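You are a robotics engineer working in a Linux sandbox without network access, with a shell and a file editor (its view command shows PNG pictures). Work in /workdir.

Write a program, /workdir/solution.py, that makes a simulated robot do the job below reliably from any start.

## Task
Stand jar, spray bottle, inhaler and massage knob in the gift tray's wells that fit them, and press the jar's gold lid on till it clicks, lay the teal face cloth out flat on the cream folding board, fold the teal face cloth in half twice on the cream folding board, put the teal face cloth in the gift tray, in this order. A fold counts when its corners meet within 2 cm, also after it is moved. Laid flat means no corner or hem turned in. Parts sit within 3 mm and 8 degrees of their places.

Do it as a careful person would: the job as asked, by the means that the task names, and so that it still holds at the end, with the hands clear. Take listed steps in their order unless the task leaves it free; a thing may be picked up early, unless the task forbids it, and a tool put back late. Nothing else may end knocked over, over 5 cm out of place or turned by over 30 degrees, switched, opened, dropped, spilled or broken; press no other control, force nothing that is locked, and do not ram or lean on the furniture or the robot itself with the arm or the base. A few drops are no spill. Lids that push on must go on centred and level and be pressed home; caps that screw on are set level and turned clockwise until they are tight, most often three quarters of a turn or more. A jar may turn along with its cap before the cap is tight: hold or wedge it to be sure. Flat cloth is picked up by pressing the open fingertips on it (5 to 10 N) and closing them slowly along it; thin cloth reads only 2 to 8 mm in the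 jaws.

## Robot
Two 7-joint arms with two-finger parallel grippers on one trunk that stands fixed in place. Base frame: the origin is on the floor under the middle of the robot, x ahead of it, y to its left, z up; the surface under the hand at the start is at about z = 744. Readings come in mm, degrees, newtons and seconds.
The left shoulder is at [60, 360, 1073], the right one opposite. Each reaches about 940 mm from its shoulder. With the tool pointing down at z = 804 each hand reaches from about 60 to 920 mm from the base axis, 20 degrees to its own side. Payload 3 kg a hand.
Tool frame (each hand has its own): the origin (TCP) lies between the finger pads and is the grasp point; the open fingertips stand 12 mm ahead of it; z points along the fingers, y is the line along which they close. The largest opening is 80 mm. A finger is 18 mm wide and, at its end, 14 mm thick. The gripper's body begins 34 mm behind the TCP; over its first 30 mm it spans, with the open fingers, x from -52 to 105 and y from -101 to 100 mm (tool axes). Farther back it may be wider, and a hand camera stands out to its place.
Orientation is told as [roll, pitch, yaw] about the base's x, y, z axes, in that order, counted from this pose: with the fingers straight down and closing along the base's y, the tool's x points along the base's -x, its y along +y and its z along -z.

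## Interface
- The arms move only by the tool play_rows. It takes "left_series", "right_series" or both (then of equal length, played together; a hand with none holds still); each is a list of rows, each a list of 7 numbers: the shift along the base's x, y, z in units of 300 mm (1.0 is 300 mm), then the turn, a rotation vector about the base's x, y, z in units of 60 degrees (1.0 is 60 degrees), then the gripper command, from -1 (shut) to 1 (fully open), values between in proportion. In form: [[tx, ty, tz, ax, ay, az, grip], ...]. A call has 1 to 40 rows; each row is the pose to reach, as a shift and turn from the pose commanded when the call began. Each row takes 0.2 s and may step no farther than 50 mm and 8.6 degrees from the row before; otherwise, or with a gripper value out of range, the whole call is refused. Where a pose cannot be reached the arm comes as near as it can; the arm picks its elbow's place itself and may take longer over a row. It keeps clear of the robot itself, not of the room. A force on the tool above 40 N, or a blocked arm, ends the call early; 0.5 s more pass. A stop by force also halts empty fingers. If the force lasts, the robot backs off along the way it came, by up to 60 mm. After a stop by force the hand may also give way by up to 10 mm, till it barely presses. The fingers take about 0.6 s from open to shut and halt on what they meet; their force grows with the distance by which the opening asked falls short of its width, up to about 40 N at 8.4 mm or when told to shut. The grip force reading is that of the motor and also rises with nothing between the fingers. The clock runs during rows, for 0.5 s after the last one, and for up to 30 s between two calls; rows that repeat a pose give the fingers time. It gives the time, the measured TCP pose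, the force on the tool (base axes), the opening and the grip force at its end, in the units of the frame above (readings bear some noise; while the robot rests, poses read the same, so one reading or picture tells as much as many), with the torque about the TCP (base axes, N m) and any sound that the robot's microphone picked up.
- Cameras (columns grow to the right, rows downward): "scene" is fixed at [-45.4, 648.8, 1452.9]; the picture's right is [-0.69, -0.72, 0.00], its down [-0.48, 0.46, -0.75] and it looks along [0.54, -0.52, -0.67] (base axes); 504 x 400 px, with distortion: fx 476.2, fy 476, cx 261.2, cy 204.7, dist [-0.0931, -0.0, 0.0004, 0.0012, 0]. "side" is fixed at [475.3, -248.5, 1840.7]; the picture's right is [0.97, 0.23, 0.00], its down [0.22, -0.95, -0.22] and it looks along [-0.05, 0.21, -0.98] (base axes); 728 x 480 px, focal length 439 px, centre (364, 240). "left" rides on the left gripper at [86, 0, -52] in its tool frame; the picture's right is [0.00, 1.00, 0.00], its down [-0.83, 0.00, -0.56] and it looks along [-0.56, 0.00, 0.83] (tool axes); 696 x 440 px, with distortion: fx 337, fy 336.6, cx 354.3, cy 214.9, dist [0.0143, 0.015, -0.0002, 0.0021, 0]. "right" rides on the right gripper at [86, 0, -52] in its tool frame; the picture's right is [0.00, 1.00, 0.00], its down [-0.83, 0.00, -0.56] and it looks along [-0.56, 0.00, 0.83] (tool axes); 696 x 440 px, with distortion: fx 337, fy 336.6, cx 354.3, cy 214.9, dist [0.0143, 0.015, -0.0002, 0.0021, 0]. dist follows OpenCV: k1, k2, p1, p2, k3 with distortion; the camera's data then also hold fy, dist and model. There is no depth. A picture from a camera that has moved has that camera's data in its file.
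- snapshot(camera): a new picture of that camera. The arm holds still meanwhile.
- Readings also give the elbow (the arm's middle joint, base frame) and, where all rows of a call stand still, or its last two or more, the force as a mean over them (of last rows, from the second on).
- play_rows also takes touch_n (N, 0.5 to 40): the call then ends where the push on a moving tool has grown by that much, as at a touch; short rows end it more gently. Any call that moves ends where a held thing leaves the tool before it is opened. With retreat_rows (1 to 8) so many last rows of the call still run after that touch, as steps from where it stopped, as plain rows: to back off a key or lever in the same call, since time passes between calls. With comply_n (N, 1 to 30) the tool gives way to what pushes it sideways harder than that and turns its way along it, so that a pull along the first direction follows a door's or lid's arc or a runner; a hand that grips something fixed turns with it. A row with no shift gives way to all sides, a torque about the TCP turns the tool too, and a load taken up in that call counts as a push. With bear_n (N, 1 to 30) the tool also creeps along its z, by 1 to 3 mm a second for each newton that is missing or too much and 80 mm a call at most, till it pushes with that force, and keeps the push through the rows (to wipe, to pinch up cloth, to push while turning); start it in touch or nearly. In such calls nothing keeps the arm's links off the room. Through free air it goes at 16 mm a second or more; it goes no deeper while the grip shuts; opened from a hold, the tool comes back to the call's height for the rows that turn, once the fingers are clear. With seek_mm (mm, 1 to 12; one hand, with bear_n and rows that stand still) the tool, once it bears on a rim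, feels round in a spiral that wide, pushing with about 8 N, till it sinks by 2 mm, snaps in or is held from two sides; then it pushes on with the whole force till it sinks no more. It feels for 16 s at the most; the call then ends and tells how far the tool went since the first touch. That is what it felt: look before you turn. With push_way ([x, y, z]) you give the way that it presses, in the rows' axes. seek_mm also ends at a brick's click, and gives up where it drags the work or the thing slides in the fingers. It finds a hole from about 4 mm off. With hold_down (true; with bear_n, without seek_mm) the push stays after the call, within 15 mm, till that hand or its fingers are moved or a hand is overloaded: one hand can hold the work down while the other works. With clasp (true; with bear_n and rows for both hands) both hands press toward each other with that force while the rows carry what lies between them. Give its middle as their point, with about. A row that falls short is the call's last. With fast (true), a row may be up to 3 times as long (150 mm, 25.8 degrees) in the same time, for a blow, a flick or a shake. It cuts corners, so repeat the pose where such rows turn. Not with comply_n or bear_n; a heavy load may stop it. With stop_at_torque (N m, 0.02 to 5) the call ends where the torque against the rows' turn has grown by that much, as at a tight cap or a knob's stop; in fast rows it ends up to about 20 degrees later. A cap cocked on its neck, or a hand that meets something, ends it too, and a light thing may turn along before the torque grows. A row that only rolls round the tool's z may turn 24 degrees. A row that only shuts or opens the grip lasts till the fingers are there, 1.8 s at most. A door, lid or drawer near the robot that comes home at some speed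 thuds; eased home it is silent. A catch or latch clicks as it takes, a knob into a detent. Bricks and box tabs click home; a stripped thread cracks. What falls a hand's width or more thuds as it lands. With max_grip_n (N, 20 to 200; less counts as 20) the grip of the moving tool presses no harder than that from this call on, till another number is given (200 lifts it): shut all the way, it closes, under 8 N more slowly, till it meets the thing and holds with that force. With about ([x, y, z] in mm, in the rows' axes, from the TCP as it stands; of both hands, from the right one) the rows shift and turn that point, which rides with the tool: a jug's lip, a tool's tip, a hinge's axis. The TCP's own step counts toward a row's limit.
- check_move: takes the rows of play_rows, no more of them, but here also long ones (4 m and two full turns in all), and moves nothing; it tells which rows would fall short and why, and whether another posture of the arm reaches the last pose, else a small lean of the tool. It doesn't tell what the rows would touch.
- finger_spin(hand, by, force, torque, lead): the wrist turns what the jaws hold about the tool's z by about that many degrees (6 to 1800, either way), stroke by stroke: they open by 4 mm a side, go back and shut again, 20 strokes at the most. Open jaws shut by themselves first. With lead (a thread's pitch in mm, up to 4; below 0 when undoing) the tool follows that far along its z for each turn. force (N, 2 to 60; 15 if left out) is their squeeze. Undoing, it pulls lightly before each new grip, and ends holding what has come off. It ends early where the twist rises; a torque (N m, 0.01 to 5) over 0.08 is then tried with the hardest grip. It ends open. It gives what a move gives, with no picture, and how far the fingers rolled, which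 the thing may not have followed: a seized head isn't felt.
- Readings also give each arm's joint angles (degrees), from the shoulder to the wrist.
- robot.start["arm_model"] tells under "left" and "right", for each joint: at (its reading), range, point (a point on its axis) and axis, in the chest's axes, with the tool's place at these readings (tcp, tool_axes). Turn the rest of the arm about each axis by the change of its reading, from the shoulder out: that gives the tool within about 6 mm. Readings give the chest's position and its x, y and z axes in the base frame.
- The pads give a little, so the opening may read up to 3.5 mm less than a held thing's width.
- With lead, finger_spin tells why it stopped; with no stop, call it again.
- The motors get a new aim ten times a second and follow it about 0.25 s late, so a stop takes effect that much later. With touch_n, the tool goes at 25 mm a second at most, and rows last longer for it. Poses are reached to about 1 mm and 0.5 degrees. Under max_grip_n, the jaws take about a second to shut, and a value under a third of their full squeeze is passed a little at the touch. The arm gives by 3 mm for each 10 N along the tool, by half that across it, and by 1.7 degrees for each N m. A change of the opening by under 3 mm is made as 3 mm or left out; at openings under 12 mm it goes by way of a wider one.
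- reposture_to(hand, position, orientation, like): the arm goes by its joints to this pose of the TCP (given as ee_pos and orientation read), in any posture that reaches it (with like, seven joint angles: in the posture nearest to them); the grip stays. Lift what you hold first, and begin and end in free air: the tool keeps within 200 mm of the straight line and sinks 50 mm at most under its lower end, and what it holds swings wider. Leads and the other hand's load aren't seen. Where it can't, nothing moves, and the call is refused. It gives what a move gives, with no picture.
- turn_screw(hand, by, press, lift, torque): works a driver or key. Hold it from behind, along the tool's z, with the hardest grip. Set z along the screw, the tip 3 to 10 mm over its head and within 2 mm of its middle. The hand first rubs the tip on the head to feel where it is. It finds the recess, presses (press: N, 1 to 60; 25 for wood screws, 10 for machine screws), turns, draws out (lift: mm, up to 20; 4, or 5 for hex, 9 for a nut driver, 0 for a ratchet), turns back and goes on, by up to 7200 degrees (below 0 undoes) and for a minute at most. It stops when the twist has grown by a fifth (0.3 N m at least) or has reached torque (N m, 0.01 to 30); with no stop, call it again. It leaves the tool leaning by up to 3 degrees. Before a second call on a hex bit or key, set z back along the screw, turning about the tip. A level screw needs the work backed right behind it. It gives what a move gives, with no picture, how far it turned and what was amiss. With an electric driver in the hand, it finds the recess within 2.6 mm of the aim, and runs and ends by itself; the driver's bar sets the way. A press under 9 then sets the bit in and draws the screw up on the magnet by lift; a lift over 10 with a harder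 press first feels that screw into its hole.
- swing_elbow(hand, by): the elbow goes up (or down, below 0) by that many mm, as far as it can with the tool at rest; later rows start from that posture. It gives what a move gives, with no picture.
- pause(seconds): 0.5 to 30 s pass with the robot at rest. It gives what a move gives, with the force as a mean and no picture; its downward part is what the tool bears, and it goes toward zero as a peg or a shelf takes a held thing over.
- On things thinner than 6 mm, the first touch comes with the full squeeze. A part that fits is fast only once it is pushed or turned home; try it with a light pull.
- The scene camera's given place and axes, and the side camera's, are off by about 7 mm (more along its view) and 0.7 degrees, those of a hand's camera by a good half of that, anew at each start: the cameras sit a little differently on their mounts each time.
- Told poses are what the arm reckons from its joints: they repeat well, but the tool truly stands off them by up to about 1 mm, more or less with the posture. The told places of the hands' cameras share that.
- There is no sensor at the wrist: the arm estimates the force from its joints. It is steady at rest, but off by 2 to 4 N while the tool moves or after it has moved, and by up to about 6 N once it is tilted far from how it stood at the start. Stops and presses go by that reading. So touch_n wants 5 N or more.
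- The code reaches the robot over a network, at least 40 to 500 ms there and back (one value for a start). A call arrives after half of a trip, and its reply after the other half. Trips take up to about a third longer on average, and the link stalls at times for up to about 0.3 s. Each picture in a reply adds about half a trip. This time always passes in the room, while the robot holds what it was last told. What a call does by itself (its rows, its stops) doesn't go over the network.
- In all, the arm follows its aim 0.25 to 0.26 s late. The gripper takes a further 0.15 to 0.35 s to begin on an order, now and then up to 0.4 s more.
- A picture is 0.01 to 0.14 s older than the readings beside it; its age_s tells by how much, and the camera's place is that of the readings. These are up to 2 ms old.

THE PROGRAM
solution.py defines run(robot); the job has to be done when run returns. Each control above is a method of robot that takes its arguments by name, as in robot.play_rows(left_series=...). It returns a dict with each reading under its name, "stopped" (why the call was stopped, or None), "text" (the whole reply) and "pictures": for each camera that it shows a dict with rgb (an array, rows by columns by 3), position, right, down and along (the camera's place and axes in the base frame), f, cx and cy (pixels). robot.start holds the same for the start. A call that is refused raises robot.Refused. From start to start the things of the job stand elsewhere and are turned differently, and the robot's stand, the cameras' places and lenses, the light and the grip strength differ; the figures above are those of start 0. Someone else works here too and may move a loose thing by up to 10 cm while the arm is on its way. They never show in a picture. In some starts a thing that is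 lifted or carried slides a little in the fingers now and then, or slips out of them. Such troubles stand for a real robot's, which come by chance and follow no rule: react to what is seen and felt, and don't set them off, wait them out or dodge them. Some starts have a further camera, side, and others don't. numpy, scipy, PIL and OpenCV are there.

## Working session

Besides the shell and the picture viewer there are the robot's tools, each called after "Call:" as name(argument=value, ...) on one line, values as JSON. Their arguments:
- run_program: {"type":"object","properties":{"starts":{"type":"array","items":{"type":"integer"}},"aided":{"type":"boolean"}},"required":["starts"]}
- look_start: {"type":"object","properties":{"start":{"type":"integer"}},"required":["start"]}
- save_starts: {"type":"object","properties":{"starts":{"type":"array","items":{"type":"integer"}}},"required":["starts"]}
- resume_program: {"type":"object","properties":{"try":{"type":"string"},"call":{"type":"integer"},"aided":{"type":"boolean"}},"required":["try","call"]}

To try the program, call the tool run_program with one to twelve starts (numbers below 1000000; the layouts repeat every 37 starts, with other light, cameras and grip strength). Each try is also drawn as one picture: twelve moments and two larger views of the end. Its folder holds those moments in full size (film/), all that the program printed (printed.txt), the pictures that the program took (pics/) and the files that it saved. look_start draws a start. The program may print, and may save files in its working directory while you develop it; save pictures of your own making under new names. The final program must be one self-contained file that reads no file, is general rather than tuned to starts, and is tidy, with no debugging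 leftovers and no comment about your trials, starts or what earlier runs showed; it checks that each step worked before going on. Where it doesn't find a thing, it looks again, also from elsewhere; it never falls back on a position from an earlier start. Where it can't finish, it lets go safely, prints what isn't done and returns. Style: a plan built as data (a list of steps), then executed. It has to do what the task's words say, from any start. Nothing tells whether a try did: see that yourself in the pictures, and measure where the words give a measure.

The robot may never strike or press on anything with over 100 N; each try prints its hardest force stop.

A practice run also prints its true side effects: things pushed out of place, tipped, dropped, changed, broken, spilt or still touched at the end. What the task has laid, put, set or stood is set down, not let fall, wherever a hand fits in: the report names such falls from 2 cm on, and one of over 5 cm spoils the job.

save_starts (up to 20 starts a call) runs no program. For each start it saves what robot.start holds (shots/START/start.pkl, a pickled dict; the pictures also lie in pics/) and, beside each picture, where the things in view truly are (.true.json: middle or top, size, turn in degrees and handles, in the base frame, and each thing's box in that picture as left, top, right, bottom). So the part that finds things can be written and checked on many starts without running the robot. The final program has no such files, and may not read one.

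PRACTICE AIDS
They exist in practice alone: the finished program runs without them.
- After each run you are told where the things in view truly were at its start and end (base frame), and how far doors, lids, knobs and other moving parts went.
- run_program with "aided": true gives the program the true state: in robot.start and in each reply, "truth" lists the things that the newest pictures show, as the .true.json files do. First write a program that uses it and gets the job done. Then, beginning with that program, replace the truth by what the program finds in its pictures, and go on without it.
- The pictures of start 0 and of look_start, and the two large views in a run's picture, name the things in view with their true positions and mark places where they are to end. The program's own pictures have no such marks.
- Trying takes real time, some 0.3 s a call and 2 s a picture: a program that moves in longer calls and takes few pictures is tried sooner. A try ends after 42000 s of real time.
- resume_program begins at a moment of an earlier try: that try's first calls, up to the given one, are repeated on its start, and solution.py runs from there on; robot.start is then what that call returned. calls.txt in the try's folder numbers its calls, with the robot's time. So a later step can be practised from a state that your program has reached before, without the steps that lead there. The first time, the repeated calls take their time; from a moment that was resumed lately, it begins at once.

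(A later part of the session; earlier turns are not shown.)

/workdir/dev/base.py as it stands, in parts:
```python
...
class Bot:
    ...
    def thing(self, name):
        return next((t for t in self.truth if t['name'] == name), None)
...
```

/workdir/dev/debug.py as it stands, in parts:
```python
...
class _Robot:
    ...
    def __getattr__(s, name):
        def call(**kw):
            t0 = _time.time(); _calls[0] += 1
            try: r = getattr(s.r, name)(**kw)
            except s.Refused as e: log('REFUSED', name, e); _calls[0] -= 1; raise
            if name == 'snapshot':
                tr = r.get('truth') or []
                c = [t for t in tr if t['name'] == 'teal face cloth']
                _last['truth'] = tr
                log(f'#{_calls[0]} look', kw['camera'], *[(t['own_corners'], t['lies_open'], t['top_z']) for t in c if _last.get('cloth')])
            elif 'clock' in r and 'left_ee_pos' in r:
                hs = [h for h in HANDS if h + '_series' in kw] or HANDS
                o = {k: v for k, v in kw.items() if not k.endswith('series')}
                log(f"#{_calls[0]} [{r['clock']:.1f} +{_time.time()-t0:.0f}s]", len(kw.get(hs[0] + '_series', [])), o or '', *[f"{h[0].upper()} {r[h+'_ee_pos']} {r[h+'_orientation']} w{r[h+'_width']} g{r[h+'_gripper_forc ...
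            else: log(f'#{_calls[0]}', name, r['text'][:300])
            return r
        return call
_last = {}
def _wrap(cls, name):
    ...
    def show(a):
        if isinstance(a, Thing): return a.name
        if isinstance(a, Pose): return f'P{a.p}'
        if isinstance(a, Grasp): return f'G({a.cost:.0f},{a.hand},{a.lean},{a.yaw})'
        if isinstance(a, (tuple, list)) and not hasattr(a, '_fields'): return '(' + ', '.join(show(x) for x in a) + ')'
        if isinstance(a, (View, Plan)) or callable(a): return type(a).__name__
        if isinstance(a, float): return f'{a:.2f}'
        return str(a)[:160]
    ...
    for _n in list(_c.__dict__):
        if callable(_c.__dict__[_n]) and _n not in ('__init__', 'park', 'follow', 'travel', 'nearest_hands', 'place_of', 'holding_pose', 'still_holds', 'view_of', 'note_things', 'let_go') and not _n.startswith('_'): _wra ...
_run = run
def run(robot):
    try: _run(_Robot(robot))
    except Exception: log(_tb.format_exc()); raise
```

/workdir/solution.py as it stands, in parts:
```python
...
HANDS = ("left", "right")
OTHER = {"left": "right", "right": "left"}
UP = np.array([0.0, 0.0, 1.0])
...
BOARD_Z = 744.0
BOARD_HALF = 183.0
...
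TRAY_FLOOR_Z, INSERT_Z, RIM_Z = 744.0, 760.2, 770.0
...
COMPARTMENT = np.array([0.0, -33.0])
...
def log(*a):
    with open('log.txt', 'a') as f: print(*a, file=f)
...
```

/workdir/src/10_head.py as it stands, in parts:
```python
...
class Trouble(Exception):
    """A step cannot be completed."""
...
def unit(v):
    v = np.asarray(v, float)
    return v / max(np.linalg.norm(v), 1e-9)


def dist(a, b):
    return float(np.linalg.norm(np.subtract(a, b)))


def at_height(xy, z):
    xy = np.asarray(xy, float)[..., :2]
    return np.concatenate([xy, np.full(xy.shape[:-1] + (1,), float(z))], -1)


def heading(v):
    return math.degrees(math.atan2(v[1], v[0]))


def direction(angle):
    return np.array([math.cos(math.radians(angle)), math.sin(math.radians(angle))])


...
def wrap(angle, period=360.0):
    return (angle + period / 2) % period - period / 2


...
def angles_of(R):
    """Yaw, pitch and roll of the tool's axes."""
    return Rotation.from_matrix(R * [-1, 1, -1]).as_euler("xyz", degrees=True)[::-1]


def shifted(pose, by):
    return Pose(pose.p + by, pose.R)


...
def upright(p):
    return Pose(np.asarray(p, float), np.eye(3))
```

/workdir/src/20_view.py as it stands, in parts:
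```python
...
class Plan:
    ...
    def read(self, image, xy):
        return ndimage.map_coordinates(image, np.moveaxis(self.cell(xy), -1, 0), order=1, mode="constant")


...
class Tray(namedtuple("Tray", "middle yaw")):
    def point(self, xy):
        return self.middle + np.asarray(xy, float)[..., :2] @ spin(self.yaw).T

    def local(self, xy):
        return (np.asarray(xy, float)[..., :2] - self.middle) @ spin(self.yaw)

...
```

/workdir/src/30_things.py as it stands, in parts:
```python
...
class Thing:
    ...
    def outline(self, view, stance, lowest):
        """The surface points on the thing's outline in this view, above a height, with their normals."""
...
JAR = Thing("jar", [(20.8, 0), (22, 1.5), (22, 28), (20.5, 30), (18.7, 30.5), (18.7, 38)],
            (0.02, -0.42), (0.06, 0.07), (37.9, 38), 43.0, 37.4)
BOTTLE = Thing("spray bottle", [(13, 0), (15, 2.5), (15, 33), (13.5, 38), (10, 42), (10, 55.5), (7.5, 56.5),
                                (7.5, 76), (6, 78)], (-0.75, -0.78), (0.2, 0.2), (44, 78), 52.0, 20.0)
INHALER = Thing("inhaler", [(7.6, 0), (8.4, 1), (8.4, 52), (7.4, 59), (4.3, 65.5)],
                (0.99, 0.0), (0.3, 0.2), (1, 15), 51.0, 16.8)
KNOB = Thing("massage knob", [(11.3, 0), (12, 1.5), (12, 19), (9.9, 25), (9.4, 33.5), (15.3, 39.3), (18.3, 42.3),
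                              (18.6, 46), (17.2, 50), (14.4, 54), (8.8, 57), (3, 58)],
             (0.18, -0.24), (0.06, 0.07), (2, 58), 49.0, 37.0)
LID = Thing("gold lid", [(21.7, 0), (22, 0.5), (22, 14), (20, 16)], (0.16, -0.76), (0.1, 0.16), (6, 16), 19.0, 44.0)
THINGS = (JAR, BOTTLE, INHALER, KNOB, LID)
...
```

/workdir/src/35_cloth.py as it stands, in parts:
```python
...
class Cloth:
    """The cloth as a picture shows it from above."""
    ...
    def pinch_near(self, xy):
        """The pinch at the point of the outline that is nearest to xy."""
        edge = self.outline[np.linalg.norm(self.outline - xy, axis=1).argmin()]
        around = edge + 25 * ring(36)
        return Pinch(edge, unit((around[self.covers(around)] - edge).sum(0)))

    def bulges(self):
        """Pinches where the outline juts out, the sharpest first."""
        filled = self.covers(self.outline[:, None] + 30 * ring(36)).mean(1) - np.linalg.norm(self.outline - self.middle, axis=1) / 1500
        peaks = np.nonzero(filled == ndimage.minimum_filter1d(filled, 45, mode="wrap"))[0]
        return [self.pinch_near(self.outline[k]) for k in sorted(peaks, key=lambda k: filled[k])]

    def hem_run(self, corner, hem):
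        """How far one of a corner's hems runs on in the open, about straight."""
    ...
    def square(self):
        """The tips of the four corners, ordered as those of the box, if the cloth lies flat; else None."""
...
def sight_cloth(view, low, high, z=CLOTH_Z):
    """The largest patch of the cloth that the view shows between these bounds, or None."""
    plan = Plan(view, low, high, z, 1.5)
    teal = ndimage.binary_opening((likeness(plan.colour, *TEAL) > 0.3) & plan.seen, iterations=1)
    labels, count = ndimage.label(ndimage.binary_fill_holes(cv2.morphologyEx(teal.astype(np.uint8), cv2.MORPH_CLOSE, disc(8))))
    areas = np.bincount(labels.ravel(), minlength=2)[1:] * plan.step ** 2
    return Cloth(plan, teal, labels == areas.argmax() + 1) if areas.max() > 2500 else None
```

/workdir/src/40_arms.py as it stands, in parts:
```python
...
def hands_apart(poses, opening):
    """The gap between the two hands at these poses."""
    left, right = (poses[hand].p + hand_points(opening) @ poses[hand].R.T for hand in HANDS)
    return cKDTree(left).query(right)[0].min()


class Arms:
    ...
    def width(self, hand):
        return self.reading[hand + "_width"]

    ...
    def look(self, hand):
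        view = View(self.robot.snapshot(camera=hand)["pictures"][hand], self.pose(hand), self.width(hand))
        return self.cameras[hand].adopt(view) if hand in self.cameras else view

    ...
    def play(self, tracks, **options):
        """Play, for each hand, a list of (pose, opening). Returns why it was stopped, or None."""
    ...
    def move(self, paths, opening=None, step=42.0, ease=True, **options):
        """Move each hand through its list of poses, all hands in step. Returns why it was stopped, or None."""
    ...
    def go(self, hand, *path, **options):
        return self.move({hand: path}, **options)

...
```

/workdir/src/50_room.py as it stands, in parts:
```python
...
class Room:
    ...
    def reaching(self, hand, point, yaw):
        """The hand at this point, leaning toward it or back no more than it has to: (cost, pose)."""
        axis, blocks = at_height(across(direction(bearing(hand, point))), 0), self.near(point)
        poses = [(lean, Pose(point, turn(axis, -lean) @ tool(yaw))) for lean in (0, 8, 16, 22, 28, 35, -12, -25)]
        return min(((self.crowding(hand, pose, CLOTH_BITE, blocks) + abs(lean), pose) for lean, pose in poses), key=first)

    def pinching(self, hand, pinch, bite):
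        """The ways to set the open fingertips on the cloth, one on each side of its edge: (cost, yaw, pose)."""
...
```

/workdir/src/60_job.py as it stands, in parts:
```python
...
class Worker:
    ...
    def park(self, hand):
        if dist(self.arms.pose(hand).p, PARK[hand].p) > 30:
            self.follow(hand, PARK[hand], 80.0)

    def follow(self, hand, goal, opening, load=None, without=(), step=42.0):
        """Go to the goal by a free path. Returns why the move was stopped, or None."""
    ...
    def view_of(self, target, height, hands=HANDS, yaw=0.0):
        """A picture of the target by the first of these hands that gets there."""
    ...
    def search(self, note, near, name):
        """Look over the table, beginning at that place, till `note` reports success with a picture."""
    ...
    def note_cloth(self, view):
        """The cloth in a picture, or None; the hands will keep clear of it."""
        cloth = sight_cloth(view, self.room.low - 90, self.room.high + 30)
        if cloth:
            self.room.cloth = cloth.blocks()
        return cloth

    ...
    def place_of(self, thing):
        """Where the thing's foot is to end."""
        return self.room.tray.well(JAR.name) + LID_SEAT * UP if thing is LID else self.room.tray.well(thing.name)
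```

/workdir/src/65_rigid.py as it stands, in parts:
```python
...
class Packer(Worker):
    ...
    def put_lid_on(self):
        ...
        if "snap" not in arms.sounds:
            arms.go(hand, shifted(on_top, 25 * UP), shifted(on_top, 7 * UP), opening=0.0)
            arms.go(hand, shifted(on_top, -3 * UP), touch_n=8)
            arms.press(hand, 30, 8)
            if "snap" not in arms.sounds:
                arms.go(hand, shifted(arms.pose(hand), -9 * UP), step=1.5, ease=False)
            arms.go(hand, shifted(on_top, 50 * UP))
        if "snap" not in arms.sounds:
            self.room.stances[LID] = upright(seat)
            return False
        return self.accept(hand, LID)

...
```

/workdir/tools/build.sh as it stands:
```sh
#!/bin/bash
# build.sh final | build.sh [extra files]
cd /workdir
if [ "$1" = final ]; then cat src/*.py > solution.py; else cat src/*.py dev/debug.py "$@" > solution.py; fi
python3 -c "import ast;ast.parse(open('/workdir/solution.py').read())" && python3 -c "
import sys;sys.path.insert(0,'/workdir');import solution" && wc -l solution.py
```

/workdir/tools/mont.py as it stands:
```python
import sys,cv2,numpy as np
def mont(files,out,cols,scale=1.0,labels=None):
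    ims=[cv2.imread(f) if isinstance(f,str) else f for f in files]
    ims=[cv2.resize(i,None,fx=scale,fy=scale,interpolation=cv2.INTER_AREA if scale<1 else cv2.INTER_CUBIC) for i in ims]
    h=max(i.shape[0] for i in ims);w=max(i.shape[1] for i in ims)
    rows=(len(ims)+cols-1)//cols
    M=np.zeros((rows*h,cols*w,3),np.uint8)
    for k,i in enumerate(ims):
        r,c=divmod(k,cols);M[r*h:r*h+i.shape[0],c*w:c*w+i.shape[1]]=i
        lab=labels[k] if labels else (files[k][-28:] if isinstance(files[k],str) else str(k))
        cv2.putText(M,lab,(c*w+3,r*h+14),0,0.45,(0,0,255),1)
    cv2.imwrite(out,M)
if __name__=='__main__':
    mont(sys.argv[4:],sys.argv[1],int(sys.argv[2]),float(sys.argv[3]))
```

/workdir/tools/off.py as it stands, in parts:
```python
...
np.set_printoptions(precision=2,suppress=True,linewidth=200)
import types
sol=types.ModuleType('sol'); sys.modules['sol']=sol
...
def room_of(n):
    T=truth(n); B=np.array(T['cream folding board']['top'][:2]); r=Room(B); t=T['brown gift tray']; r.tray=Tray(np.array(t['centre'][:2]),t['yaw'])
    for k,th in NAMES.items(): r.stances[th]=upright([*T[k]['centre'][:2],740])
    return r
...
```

```bash
cd /workdir; python3 - <<'E'
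def sub(f,a,b):
    s=open(f).read(); assert s.count(a)==1,(f,a,s.count(a)); open(f,'w').write(s.replace(a,b))
sub('src/65_rigid.py','''            self.room.stances[LID] = upright(seat)
            return False
''','''            print("No click was heard from the lid.")
''')
E
cat > src/70_fold.py <<'E'


# ---------------------------------------------------------------- spreading, folding and stowing the cloth

ROUNDS = 12
CORNER_INSET = 14.0     # a pinch lies this far along the hem from its corner
LEAD = 30.0             # let go, a pinched edge comes to lie this far beyond the TCP
WIDE_BITE = 56.0

Handling = namedtuple("Handling", "cost pinches bite paths")     # each path begins with the pose of its pinch


class Folder(Packer):
    """Handles the cloth: each move is planned from a fresh picture, and judged by the next."""

    def __init__(self, robot):
        super().__init__(robot)
        self.cloth = None
        self.misses = []

    def see_cloth(self, near=None):
        """Look straight down on the whole cloth."""
        room = self.room
        if near is None:
            near = np.mean([block[:2] for block in room.cloth], 0) if room.cloth else room.board
        for _ in range(3):
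            cloth = self.note_cloth(self.view_of(at_height(near, BOARD_Z), 400)) \
                or self.search(self.note_cloth, near - room.board, "face cloth")
            centred, near = dist(cloth.middle, near) < 70, cloth.middle
            if centred:
                break
        self.cloth = cloth
        return cloth

    def handling(self, pinches, ways, bite=CLOTH_BITE):
        """The best way for hands to make these pinches and pass these (point, turn about the vertical)."""
        options = {hand: [] for hand in pinches}
        for hand, pinch in pinches.items():
            missed = sum(60 for place in self.misses if dist(place, pinch.edge) < 20)
            for yaw, (cost, pose) in {yaw: (cost, pose) for cost, yaw, pose in self.room.pinching(hand, pinch, bite)[::-1]}.items():
                if all(abs(yaw + change) < 172 for _, change in ways[hand]):
                    costs, poses = zip(*(self.room.reaching(hand, point, yaw + change) for point, change in ways[hand]))
                    options[hand].append((cost + missed + max(costs), [pose, *poses]))
        found = [Handling(math.inf, pinches, bite, None)]
        for choice in itertools.product(*options.values()):
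            paths = {hand: path for hand, (_, path) in zip(options, choice)}
            gap = min(hands_apart(dict(zip(paths, poses)), bite) for poses in zip(*paths.values())) if len(paths) > 1 else 99
            if gap > 18:
                found.append(Handling(sum(map(first, choice)) + max(45 - gap, 0), pinches, bite, paths))
        return min(found, key=first)

    def pinch(self, plan):
        """Take hold of the cloth. Returns whether all hands of the plan have it."""
        arms, poses = self.arms, {}
        if len(plan.paths) == 1:
            self.park(OTHER[next(iter(plan.paths))])
        for hand, (edge, inward) in plan.pinches.items():
            stop = self.follow(hand, shifted(plan.paths[hand][0], 90 * UP), plan.bite)
            close = sight_cloth(arms.look(hand), edge - 70, edge + 70)
            error = close.pinch_near(edge).edge - edge if close else None
            log('pinch error', error) #DBG
            if stop or error is None or np.linalg.norm(error) > 14:
                self.misses.append(edge)
                return False
            poses[hand] = shifted(plan.paths[hand][0], at_height(inward * (error @ inward), 0))
        arms.move({hand: [shifted(pose, 22 * UP)] for hand, pose in poses.items()})
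        for hand, pose in poses.items():
            arms.go(hand, shifted(pose, -6 * UP), touch_n=5)
        shares = (1, 1, 1, 0.7, 0.4, 0)
        arms.play({hand: [(arms.pose(hand), plan.bite * share) for share in shares] for hand in poses}, bear_n=6)
        missed = [plan.pinches[hand].edge for hand in poses if arms.width(hand) < 2]
        if missed:
            self.misses += missed
            arms.move({hand: [shifted(arms.pose(hand), 10 * UP)] for hand in poses})
            self.release(poses, plan.bite)
        return not missed

    def release(self, hands, opening):
        arms = self.arms
        arms.play({hand: [(arms.pose(hand), opening)] for hand in hands})
        arms.move({hand: [shifted(arms.pose(hand), 90 * UP)] for hand in hands}, step=30.0)

    def handle(self, plan, halt=None, step=30.0):
        """Pinch, carry and let go as planned, resting at the pose `halt`. Returns whether all went through."""
        arms = self.arms
        if plan.cost == math.inf:
            raise Trouble("the hands find no way to take the face cloth")
        if not self.pinch(plan):
            return False
        stop = None
        if halt:
            stop = arms.move({hand: path[1:halt + 1] for hand, path in plan.paths.items()}, step=step)
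            if not stop:
                arms.play({hand: [(path[halt], 0.0)] * 5 for hand, path in plan.paths.items()})
        if not stop:
            stop = arms.move({hand: path[(halt or 0) + 1:] for hand, path in plan.paths.items()}, step=step)
        if stop and any(arms.width(hand) > 2 for hand in plan.paths):
            arms.move({hand: [shifted(arms.pose(hand), 30 * UP), shifted(path[-1], 70 * UP), shifted(path[-1], 15 * UP)]
                       for hand, path in plan.paths.items()}, step=step)
        self.release(plan.paths, plan.bite)
        self.misses.clear()
        return not stop

    # Spreading. Hung from any point, the cloth trails a corner; hung from a corner, the opposite one; hung from a
    # corner and from a point beside the opposite one, two neighbouring corners; and hung from these it is flat.

    def flat_middle(self):
        return self.room.board + (-22, np.clip((130 - self.room.board[1]) / 5, -22, 22))

    def lay_flat(self):
        near = None
        for _ in range(ROUNDS):
            cloth = self.see_cloth(near)
            tips = cloth.square()
            if tips is not None and (np.abs(tips - self.room.board) < BOARD_HALF).all() and self.first_fold(tips).cost < math.inf:
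                return True
            for plans, halt, near in ((self.sheet_plans(cloth), 3, self.flat_middle()),
                                      (self.triangle_plans(cloth), 3, self.room.board + (-60, 30)),
                                      (self.trail_plans(cloth), 3, self.room.board + (-50, 90))):
                plan = min(plans, key=first, default=None)
                if plan and plan.cost < 400:
                    if not self.handle(plan, halt):
                        near = None
                    break
            else:
                break
        raise Trouble("the face cloth did not come to lie flat")

    def drape(self, pinches, span, depth, end):
        """Lift the cloth with both hands `span` apart, and draw it from the table's near edge up to `end`."""
        line = pinches["left"].edge - pinches["right"].edge
        change, start = wrap(90 - heading(line)), self.room.low[0] - 10
        middle = (pinches["left"].edge + pinches["right"].edge) / 2
        ways = {}
        for hand, (edge, inward) in pinches.items():
            y = end[1] + SIDE[hand] * span / 2
            halfway = (middle + (start, end[1])) / 2 + SIDE[hand] * np.linalg.norm(line) / 2 * direction(90 - change / 2)
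            ways[hand] = [(at_height(edge + 15 * inward, BOARD_Z + 80), 0), (at_height(halfway, BOARD_Z + 0.8 * depth), change / 2)]
            ways[hand] += [(np.array([x, y, BOARD_Z + height]), change) for x, height in (
                (start, depth + 30), (start + 100, depth - 35), (max(end[0] - 90, start + 150), 85), (end[0], 26))]
        return self.handling(pinches, ways)

    def sheet_plans(self, cloth):
        """Take two corners of one hem."""
        for (right, left), hem in itertools.product(itertools.permutations(cloth.corners, 2), (0, 1)):
            line = left.tip - right.tip
            joined = min(right.hems[hem] @ unit(line), -left.hems[hem] @ unit(line)) > 0.8 and right.hems[1 - hem] @ left.hems[1 - hem] > 0.3
            if joined and 0.75 < np.linalg.norm(line) / CLOTH_SIDE < 1.06 and unit(line)[1] > 0.35:
                pinches = {hand: Pinch(corner.tip + CORNER_INSET * corner.hems[hem], corner.hems[1 - hem])
                           for hand, corner in zip(HANDS, (left, right))}
                plan = self.drape(pinches, CLOTH_SIDE - 2 * CORNER_INSET - 4, CLOTH_SIDE - 10,
                                  self.flat_middle() + (CLOTH_SIDE / 2 - LEAD, 0))
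                yield plan._replace(cost=plan.cost + CLOTH_SIDE - np.linalg.norm(line))

    def triangle_plans(self, cloth):
        """Take the left end of a long-drawn cloth, and a hem beside the corner at its right end."""
        for corner, hem in itertools.product(cloth.corners, (0, 1)):
            end = cloth.pinch_near(cloth.outline[np.linalg.norm(cloth.outline - corner.tip, axis=1).argmax()])
            run = min(cloth.hem_run(corner, hem) - 15, 95)
            beside = cloth.pinch_near(corner.tip + run * corner.hems[hem])
            if dist(end.edge, corner.tip) > 1.15 * CLOTH_SIDE and unit(end.edge - corner.tip)[1] > 0.35 and run >= 45:
                span = dist(end.edge, beside.edge) - 25
                plan = self.drape({"left": end, "right": beside}, span, 240, self.room.board + (60, span / 2 - 80))
                yield plan._replace(cost=plan.cost + 95 - run)

    def trail_plans(self, cloth):
        """Take a corner, or failing that a bulge, and draw the cloth out from the board's near right to its far left."""
        start, way = self.room.board + (-165, -125), direction(62)
        holds = [(0, Pinch(corner.tip + 4 * corner.hems.sum(0), unit(corner.hems.sum(0)))) for corner in cloth.corners]
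        holds += [(100 + 15 * rank, pinch) for rank, pinch in enumerate(cloth.bulges()[:5])]
        for (penalty, pinch), hand in itertools.product(holds, HANDS):
            for extra, change in ((0, wrap(heading(-way) - heading(pinch.inward))), (30, wrap(heading(way) - heading(pinch.inward), 180))):
                ways = [(at_height(pinch.edge + 20 * pinch.inward, BOARD_Z + 90), 0),
                        (at_height(0.7 * pinch.edge + 0.3 * start, BOARD_Z + 390), change / 2)]
                ways += [(at_height(start + along * way, BOARD_Z + height), change)
                         for along, height in ((0, 430), (130, 375), (280, 270), (400, 130), (460, 34))]
                plan = self.handling({hand: pinch}, {hand: ways})
                yield plan._replace(cost=plan.cost + penalty + extra)
            if plan.cost < 40 and hand == HANDS[0]:
                return

    # Folding and stowing.

    def turn_over(self, pinches, targets, height):
        """Bring pinched edges over onto their targets, letting go at that height."""
        ways = {}
        for hand, (edge, inward) in pinches.items():
            start, end = edge + 16 * inward, targets[hand] - LEAD * unit(targets[hand] - edge)
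            ways[hand] = [(at_height(start + share * (end - start), BOARD_Z + up), 0)
                          for share, up in ((0.1, 65), (0.35, 105), (0.65, 105), (0.92, height + 30), (1, height))]
        return ways

    def first_fold(self, tips):
        """Both hands bring the near corners onto the far ones."""
        pinches, targets = {}, {}
        for hand, (near, far, other) in zip(HANDS, (tips[[3, 2, 0]], tips[[0, 1, 3]])):
            inset = CORNER_INSET * unit(other - near)
            pinches[hand], targets[hand] = Pinch(near + inset, unit(far - near)), far + inset
        return self.handling(pinches, self.turn_over(pinches, targets, 30))

    def second_folds(self, box):
        """One hand brings a short edge onto the other."""
        ends = (box[:2].mean(0), box[2:].mean(0))
        for hand, (edge, target) in itertools.product(HANDS, (ends, ends[::-1])):
            pinches = {hand: Pinch(edge, unit(target - edge))}
            plan = self.handling(pinches, self.turn_over(pinches, {hand: target}, 38))
            yield plan._replace(cost=plan.cost + self.stowing(Pinch((edge + target) / 2, pinches[hand].inward)).cost)

    def stowing(self, spine):
        """One hand takes the folded cloth by its spine and draws it into the compartment."""
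        tray, plans = self.room.tray, []
        middle = tray.point(COMPARTMENT)
        for hand, side in itertools.product(HANDS, range(0, 360, 90)):
            inward = direction(tray.yaw + side)
            change = wrap(heading(inward) - heading(spine.inward))
            ways = [(at_height(spine.edge + 30 * spine.inward, BOARD_Z + 90), 0),
                    (at_height(spine.edge + 60 * spine.inward, BOARD_Z + 225), 0)]
            ways += [(at_height(middle + along * inward, TRAY_FLOOR_Z + height), change)
                     for along, height in ((45, 225), (45, 160), (5, 120), (-40, 70), (-52, 34))]
            plan = self.handling({hand: spine}, {hand: ways}, WIDE_BITE)
            plans.append(plan._replace(cost=plan.cost + 0.2 * abs(change)))
        return min(plans, key=first)

    def fold_once(self):
        tips = self.cloth.square()
        self.handle(self.first_fold(tips), step=24.0)
        box = self.see_cloth(tips[1:3].mean(0) - (70, 0)).box((1, 0))
        log('box', box, dist(box[0], box[1]), dist(box[1], box[2]), self.cloth.area) #DBG
        return abs(dist(box[0], box[1]) - CLOTH_SIDE / 2) < 25 and dist(box[1], box[2]) < CLOTH_SIDE + 20

    def fold_again(self):
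        plan = min(self.second_folds(self.cloth.box((1, 0))), key=first)
        (edge, self.free_side), = plan.pinches.values()
        self.handle(plan, step=24.0)
        box = self.see_cloth(edge + 0.75 * CLOTH_SIDE * self.free_side).box(self.free_side)
        log('box', box, dist(box[0], box[1]), dist(box[1], box[2]), self.cloth.area) #DBG
        return max(dist(box[0], box[1]), dist(box[1], box[2])) < CLOTH_SIDE / 2 + 35

    def stow(self):
        box = self.cloth.box(self.free_side)
        spine = self.cloth.pinch_near(box[[0, 3]].mean(0))._replace(inward=unit(box[1] - box[0]))
        self.handle(self.stowing(spine), halt=4, step=24.0)
        box = self.see_cloth(self.room.tray.point(COMPARTMENT)).box((1, 0))
        log('box', self.room.tray.local(box) - COMPARTMENT, dist(box[0], box[1]), dist(box[1], box[2]), self.cloth.area) #DBG
        return True
E
cat > src/90_run.py <<'E'


# ---------------------------------------------------------------- the plan

Step = namedtuple("Step", "words action arguments")     # an action returns whether it worked

LAY_FLAT = Step("lay the face cloth out flat on the board", Folder.lay_flat, ())
PLAN = [Step("find the board, the tray and the things", Folder.survey, ()),
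        *(Step(f"stand the {thing.name} in its well", Folder.pack, (thing,)) for thing in (JAR, BOTTLE, INHALER, KNOB)),
        Step("press the gold lid onto the jar", Folder.pack, (LID,)),
        LAY_FLAT,
        Step("fold the face cloth in half", Folder.fold_once, ()),
        Step("fold it in half again", Folder.fold_again, ()),
        Step("put it in the gift tray", Folder.stow, ())]
FRESH_STARTS = 0    # so many times a cloth that was folded badly is laid out anew


def run(robot):
    worker, number, fresh_starts = Folder(robot), 0, 0
    try:
        while number < len(PLAN):
            step = PLAN[number]
            if step.action(worker, *step.arguments):
                number += 1
            elif fresh_starts < FRESH_STARTS:
                number, fresh_starts = PLAN.index(LAY_FLAT), fresh_starts + 1
            else:
                raise Trouble("the face cloth did not come out as it should")
    except (Trouble, robot.Refused) as trouble:
        print(f"Stopped: {trouble}. Not done:", "; ".join(step.words for step in PLAN[number:]))
    for hand in HANDS:
        worker.park(hand)
E
sed -i 's/^import types/import types,builtins\nbuiltins.log=lambda *a:None/' tools/off.py
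cat > scratch/t22.py <<'E'
import sys; sys.path.insert(0,'tools')
from off import *
class R: start={}
def desc(p):
    if p.paths is None or p.cost==math.inf: return 'NONE'
    return f'{p.cost:4.0f} '+' '.join(h[0]+f'{angles_of(q[0].R)[0]:.0f}/{math.degrees(math.acos(-q[0].R[2,2])):.0f}>{math.degrees(math.acos(min(1,-q[-1].R[2,2]))):.0f}' for h,q in p.paths.items())
for n in range(int(sys.argv[1]),37,int(sys.argv[2])):
    w=Folder(R); r=w.room=room_of(n); t0=time.time()
    r.stances={t:upright(w.place_of(t)) for t in THINGS}
    M=w.flat_middle(); h=CLOTH_SIDE/2
    tips=M+np.array([[-h,-h],[h,-h],[h,h],[-h,h]])
    pin={'left':Pinch(tips[3]-(0,14),np.array([1.,0])),'right':Pinch(tips[0]+(0,14),np.array([1.,0]))}
    lay=w.drape(pin,248,270,M+(h-LEAD,0))
    f1=w.first_fold(tips)
    box=M+np.array([[-4,-h],[h,-h],[h,h],[-4,h]])
    f2=min(w.second_folds(box),key=first); (e,d),=f2.pinches.values()
    st=w.stowing(Pinch(e+h*d,d))
    s=r.board+(-165,-125); way=direction(62); A=s+470*way; C=A-390*way
    tri=[w.drape({'left':Pinch(A,-way),'right':Pinch(C+80*direction(62+k*45),direction(62-k*45))},315,240,r.board+(60,77)) for k in (1,-1)]
    print(n,r.board,'lay',desc(lay),'| f1',desc(f1),'| f2',d[1].round(),desc(f2),'| st',desc(st),'| tri',*map(desc,tri),f'{time.time()-t0:.0f}s')
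E
(python3 scratch/t22.py 0 2 > scratch/a.txt & python3 scratch/t22.py 1 2 > scratch/b.txt; wait); cat scratch/a.txt scratch/b.txt | sort -n
```

```text
0 [522.  25.] lay    0 l-90/4>0 r90/4>0 | f1    0 l-90/4>0 r90/4>0 | f2 1.0    3 l0/4>0 | st    3 r0/4>0 | tri    0 l-28/4>0 r107/4>0    0 l-28/4>0 r17/4>0 2s
1 [722.  25.] lay   20 l-90/4>0 r90/4>8 | f1   10 l-90/4>0 r90/4>8 | f2 -1.0   59 l0/4>16 | st   40 r1/13>0 | tri   15 l-28/4>0 r107/4>8    8 l-28/4>0 r17/4>8 1s
2 [522.  25.] lay    0 l-90/4>0 r90/4>0 | f1    0 l-90/4>0 r90/4>0 | f2 1.0    2 l0/4>0 | st    2 r0/4>0 | tri    0 l-28/4>0 r107/4>0    0 l-28/4>0 r17/4>0 1s
3 [672.  75.] lay    0 l-90/4>0 r90/4>0 | f1    0 l-90/4>0 r90/4>0 | f2 -1.0   28 l0/4>0 | st   28 r1/13>0 | tri    0 l-28/4>0 r107/4>0    0 l-28/4>0 r17/4>0 2s
4 [622. 175.] lay    0 l-90/4>0 r90/4>0 | f1    0 l-90/4>0 r90/4>0 | f2 -1.0    1 l0/4>0 | st    1 l0/4>0 | tri    0 l-28/4>0 r107/4>0    0 l-28/4>0 r17/4>0 1s
5 [722.  25.] lay   20 l-90/4>0 r90/4>8 | f1   10 l-90/4>0 r90/4>8 | f2 -1.0   61 l0/4>16 | st   42 r1/13>0 | tri   15 l-28/4>0 r107/4>8    8 l-28/4>0 r17/4>8 1s
6 [622.  25.] lay    0 l-90/4>0 r90/4>0 | f1    0 l-90/4>0 r90/4>0 | f2 1.0    1 l0/4>0 | st    1 r0/4>0 | tri    0 l-28/4>0 r107/4>0    0 l-28/4>0 r17/4>0 1s
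7 [622. 125.] lay    0 l-90/4>0 r90/4>0 | f1    0 l-90/4>0 r90/4>0 | f2 -1.0   24 l0/4>0 | st   24 r0/4>0 | tri    0 l-28/4>0 r107/4>0    0 l-28/4>0 r17/4>0 2s
8 [622. 125.] lay    0 l-90/4>0 r90/4>0 | f1    0 l-90/4>0 r90/4>0 | f2 -1.0    3 l0/4>0 | st    3 r0/4>0 | tri    0 l-28/4>0 r107/4>0    0 l-28/4>0 r17/4>0 2s
9 [572.  75.] lay    0 l-90/4>0 r90/4>0 | f1    0 l-90/4>0 r90/4>0 | f2 1.0    1 l0/4>0 | st    1 r0/4>0 | tri    0 l-28/4>0 r107/4>0    0 l-28/4>0 r17/4>0 1s
10 [622.  25.] lay    0 l-90/4>0 r90/4>0 | f1    0 l-90/4>0 r90/4>0 | f2 1.0    1 l0/4>0 | st    1 r0/4>0 | tri    0 l-28/4>0 r107/4>0    0 l-28/4>0 r17/4>0 1s
11 [722.  25.] lay   20 l-90/4>0 r90/4>8 | f1   10 l-90/4>0 r90/4>8 | f2 -1.0   60 l0/4>16 | st   42 r1/13>0 | tri   15 l-28/4>0 r107/4>8    8 l-28/4>0 r17/4>8 2s
12 [672. 175.] lay   35 l-90/4>0 r90/4>8 | f1   22 l-90/4>0 r90/4>8 | f2 -1.0   39 l0/4>0 | st   39 l0/4>0 | tri   55 l-28/4>0 r107/4>8   16 l-28/4>0 r17/4>16 1s
13 [522. 175.] lay   12 l-90/4>0 r90/4>0 | f1    0 l-90/4>0 r90/4>0 | f2 1.0    2 l0/4>0 | st    2 l0/4>0 | tri   12 l-28/4>0 r107/4>0   12 l-28/4>0 r17/4>0 1s
14 [572. 325.] lay  132 l-90/4>0 r90/4>8 | f1   40 l-90/4>0 r90/4>8 | f2 -1.0    2 l0/4>0 | st    2 l0/4>0 | tri  133 l-28/4>0 r108/13>16   56 l-28/4>0 r16/13>22 1s
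15 [572. 125.] lay    0 l-90/4>0 r90/4>0 | f1    0 l-90/4>0 r90/4>0 | f2 -1.0   55 l0/4>0 | st   55 r0/4>25 | tri    0 l-28/4>0 r107/4>0    0 l-28/4>0 r17/4>0 2s
16 [522. 325.] lay   12 l-90/4>0 r90/4>0 | f1    0 l-90/4>0 r90/4>0 | f2 1.0    2 l0/4>0 | st    1 l0/4>0 | tri   18 l-28/4>0 r107/4>8   11 l-28/4>0 r17/4>8 1s
17 [622. 275.] lay   66 l-90/4>0 r90/4>8 | f1   23 l-90/4>0 r90/4>16 | f2 1.0    3 l0/4>0 | st    2 l0/4>0 | tri  122 l-28/4>0 r107/4>16   51 l-28/4>0 r16/13>22 1s
18 [572. 175.] lay    0 l-90/4>0 r90/4>0 | f1    0 l-90/4>0 r90/4>0 | f2 -1.0    2 l0/4>0 | st    1 l0/4>0 | tri    0 l-28/4>0 r107/4>0    0 l-28/4>0 r17/4>0 1s
19 [522. 125.] lay    0 l-90/4>0 r90/4>0 | f1    0 l-90/4>0 r90/4>0 | f2 -1.0    2 l0/4>0 | st    1 l0/4>0 | tri   12 l-28/4>0 r107/4>0   12 l-28/4>0 r17/4>0 1s
20 [622.  25.] lay    0 l-90/4>0 r90/4>0 | f1    0 l-90/4>0 r90/4>0 | f2 1.0    2 l0/4>0 | st    1 r0/4>0 | tri    0 l-28/4>0 r107/4>0    0 l-28/4>0 r17/4>0 1s
21 [522. 225.] lay   12 l-90/4>0 r90/4>0 | f1    0 l-90/4>0 r90/4>0 | f2 1.0    3 l0/4>0 | st    2 l0/4>0 | tri    0 l-28/4>0 r107/4>0    0 l-28/4>0 r17/4>0 1s
22 [672.  75.] lay    0 l-90/4>0 r90/4>0 | f1    0 l-90/4>0 r90/4>0 | f2 -1.0   26 l0/4>0 | st   26 r1/13>0 | tri    0 l-28/4>0 r107/4>0    0 l-28/4>0 r17/4>0 1s
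23 [522. 125.] lay    0 l-90/4>0 r90/4>0 | f1    0 l-90/4>0 r90/4>0 | f2 1.0    2 l0/4>0 | st    2 l0/4>0 | tri   12 l-28/4>0 r107/4>0   12 l-28/4>0 r17/4>0 1s
24 [622. 225.] lay   43 l-90/4>0 r90/4>0 | f1   15 l90/4>0 r90/4>8 | f2 -1.0    1 l0/4>0 | st    1 l0/4>0 | tri   19 l-28/4>0 r107/4>8   11 l-28/4>0 r17/4>8 1s
25 [522.  25.] lay    0 l-90/4>0 r90/4>0 | f1    0 l-90/4>0 r90/4>0 | f2 1.0   20 l0/4>0 | st   20 r0/4>0 | tri    0 l-28/4>0 r107/4>0    0 l-28/4>0 r17/4>0 1s
26 [672. 275.] lay NONE | f1 NONE | f2 -1.0    1 l0/4>0 | st    1 l0/4>0 | tri NONE NONE 1s
27 [572. 325.] lay   80 l-90/4>0 r90/4>8 | f1   25 l-90/4>0 r90/4>8 | f2 -1.0    3 l0/4>0 | st    3 l0/4>0 | tri  133 l-28/4>0 r108/13>16   56 l-28/4>0 r16/13>22 1s
28 [622.  25.] lay    0 l-90/4>0 r90/4>0 | f1    0 l-90/4>0 r90/4>0 | f2 1.0    2 l0/4>0 | st    2 r0/4>0 | tri    0 l-28/4>0 r107/4>0    0 l-28/4>0 r17/4>0 1s
29 [572.  75.] lay    0 l-90/4>0 r90/4>0 | f1    0 l-90/4>0 r90/4>0 | f2 -1.0   27 l0/4>0 | st   27 r0/4>0 | tri    0 l-28/4>0 r107/4>0    0 l-28/4>0 r17/4>0 1s
30 [622.  25.] lay    0 l-90/4>0 r90/4>0 | f1    0 l-90/4>0 r90/4>0 | f2 1.0    2 l0/4>0 | st    2 r0/4>0 | tri    0 l-28/4>0 r107/4>0    0 l-28/4>0 r17/4>0 1s
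31 [622.  25.] lay    0 l-90/4>0 r90/4>0 | f1    0 l-90/4>0 r90/4>0 | f2 1.0    1 l0/4>0 | st    1 r0/4>0 | tri    0 l-28/4>0 r107/4>0    0 l-28/4>0 r17/4>0 1s
32 [622.  25.] lay    0 l-90/4>0 r90/4>0 | f1    0 l-90/4>0 r90/4>0 | f2 -1.0    4 l0/4>0 | st    4 r0/4>0 | tri    0 l-28/4>0 r107/4>0    0 l-28/4>0 r17/4>0 1s
33 [622. 225.] lay   15 l-90/4>0 r90/4>8 | f1    8 l90/4>0 r90/4>8 | f2 -1.0    4 l0/4>0 | st    4 l0/4>0 | tri   19 l-28/4>0 r107/4>8   11 l-28/4>0 r17/4>8 1s
34 [622.  25.] lay    0 l-90/4>0 r90/4>0 | f1    0 l-90/4>0 r90/4>0 | f2 1.0    3 l0/4>0 | st    3 r0/4>0 | tri    0 l-28/4>0 r107/4>0    0 l-28/4>0 r17/4>0 1s
35 [572.  75.] lay    0 l-90/4>0 r90/4>0 | f1    0 l-90/4>0 r90/4>0 | f2 1.0    1 l0/4>0 | st    1 r0/4>0 | tri    0 l-28/4>0 r107/4>0    0 l-28/4>0 r17/4>0 1s
36 [522.  25.] lay    0 l-90/4>0 r90/4>0 | f1    0 l-90/4>0 r90/4>0 | f2 1.0    3 l0/4>0 | st    3 r0/4>0 | tri    0 l-28/4>0 r107/4>0    0 l-28/4>0 r17/4>0 1s
```

```bash
cd /workdir; python3 - <<'E'
def sub(f,a,b):
    s=open(f).read(); assert s.count(a)==1,(f,a,s.count(a)); open(f,'w').write(s.replace(a,b))
f='dev/debug.py'
sub(f,"_last = {}","_last = {'cloth': True}")
sub(f,"'view_of', 'note_things', 'let_go')","'view_of', 'note_things', 'note_thing', 'note_cloth', 'let_go', 'load_stance', 'handling', 'drape', 'flat_middle', 'turn_over', 'stowing', 'sheet_plans', 'triangle_plans', 'trail_plans', 'second_folds', 'first_fold', 'check_hold', 'sits_home', 'lower', 'over_place')")
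sub(f,"        if isinstance(a, (tuple, list))","        if isinstance(a, Handling): return f'H({a.cost:.0f},' + ' '.join(f'{h[0]}{p.edge}{heading(p.inward):.0f}' for h, p in a.pinches.items()) + f' n{len(next(iter(a.paths.values()))) if a.paths else 0})'\n        if isinstance(a, Cloth): return f'Cloth(area {a.area/CLOTH_SIDE**2:.2f} whole {a.whole} ' + ' '.join(f'{c.tip}{heading(c.hems[0]):.0f}/{heading(c.hems[1]):.0f}' for c in a.corners) + ')'\n        if isinstance(a, (tuple, list))")
sub(f,"            if name == 'snapshot':","            if r.get('clock', 0) > _last.get('limit', 900): raise RuntimeError('time limit')\n            if name == 'snapshot':")
sub(f,"_run = run\n","""_release = Folder.release
def _release2(self, hands, opening):
    if _last.get('shots', True):
        for h in hands: self.arms.look(h)
    _release(self, hands, opening)
Folder.release = _release2
_pack = Folder.pack
def _pack2(self, thing):
    try: return _pack(self, thing)
    except Trouble as t: log('TROUBLE', t); print('TROUBLE', t); self.load = None; return True
PLAN = [s._replace(action=_pack2 if s.action.__name__ == 'pack' else getattr(Folder, s.action.__name__)) for s in PLAN]
LAY_FLAT = [s for s in PLAN if s.words == LAY_FLAT.words][0]
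_run = run
""")
sub(f,"_wrap(_c, _n)\n","_wrap(_c, _n)\n")
s=open(f).read().replace("    except Exception: log(_tb.format_exc()); raise","    except Exception: log(_tb.format_exc()); print(_tb.format_exc()[-300:])"); open(f,'w').write(s)
E
sed -i 's/^ROUNDS = 12/ROUNDS = 7/' src/70_fold.py; tools/build.sh
```

```text
1815 solution.py
```

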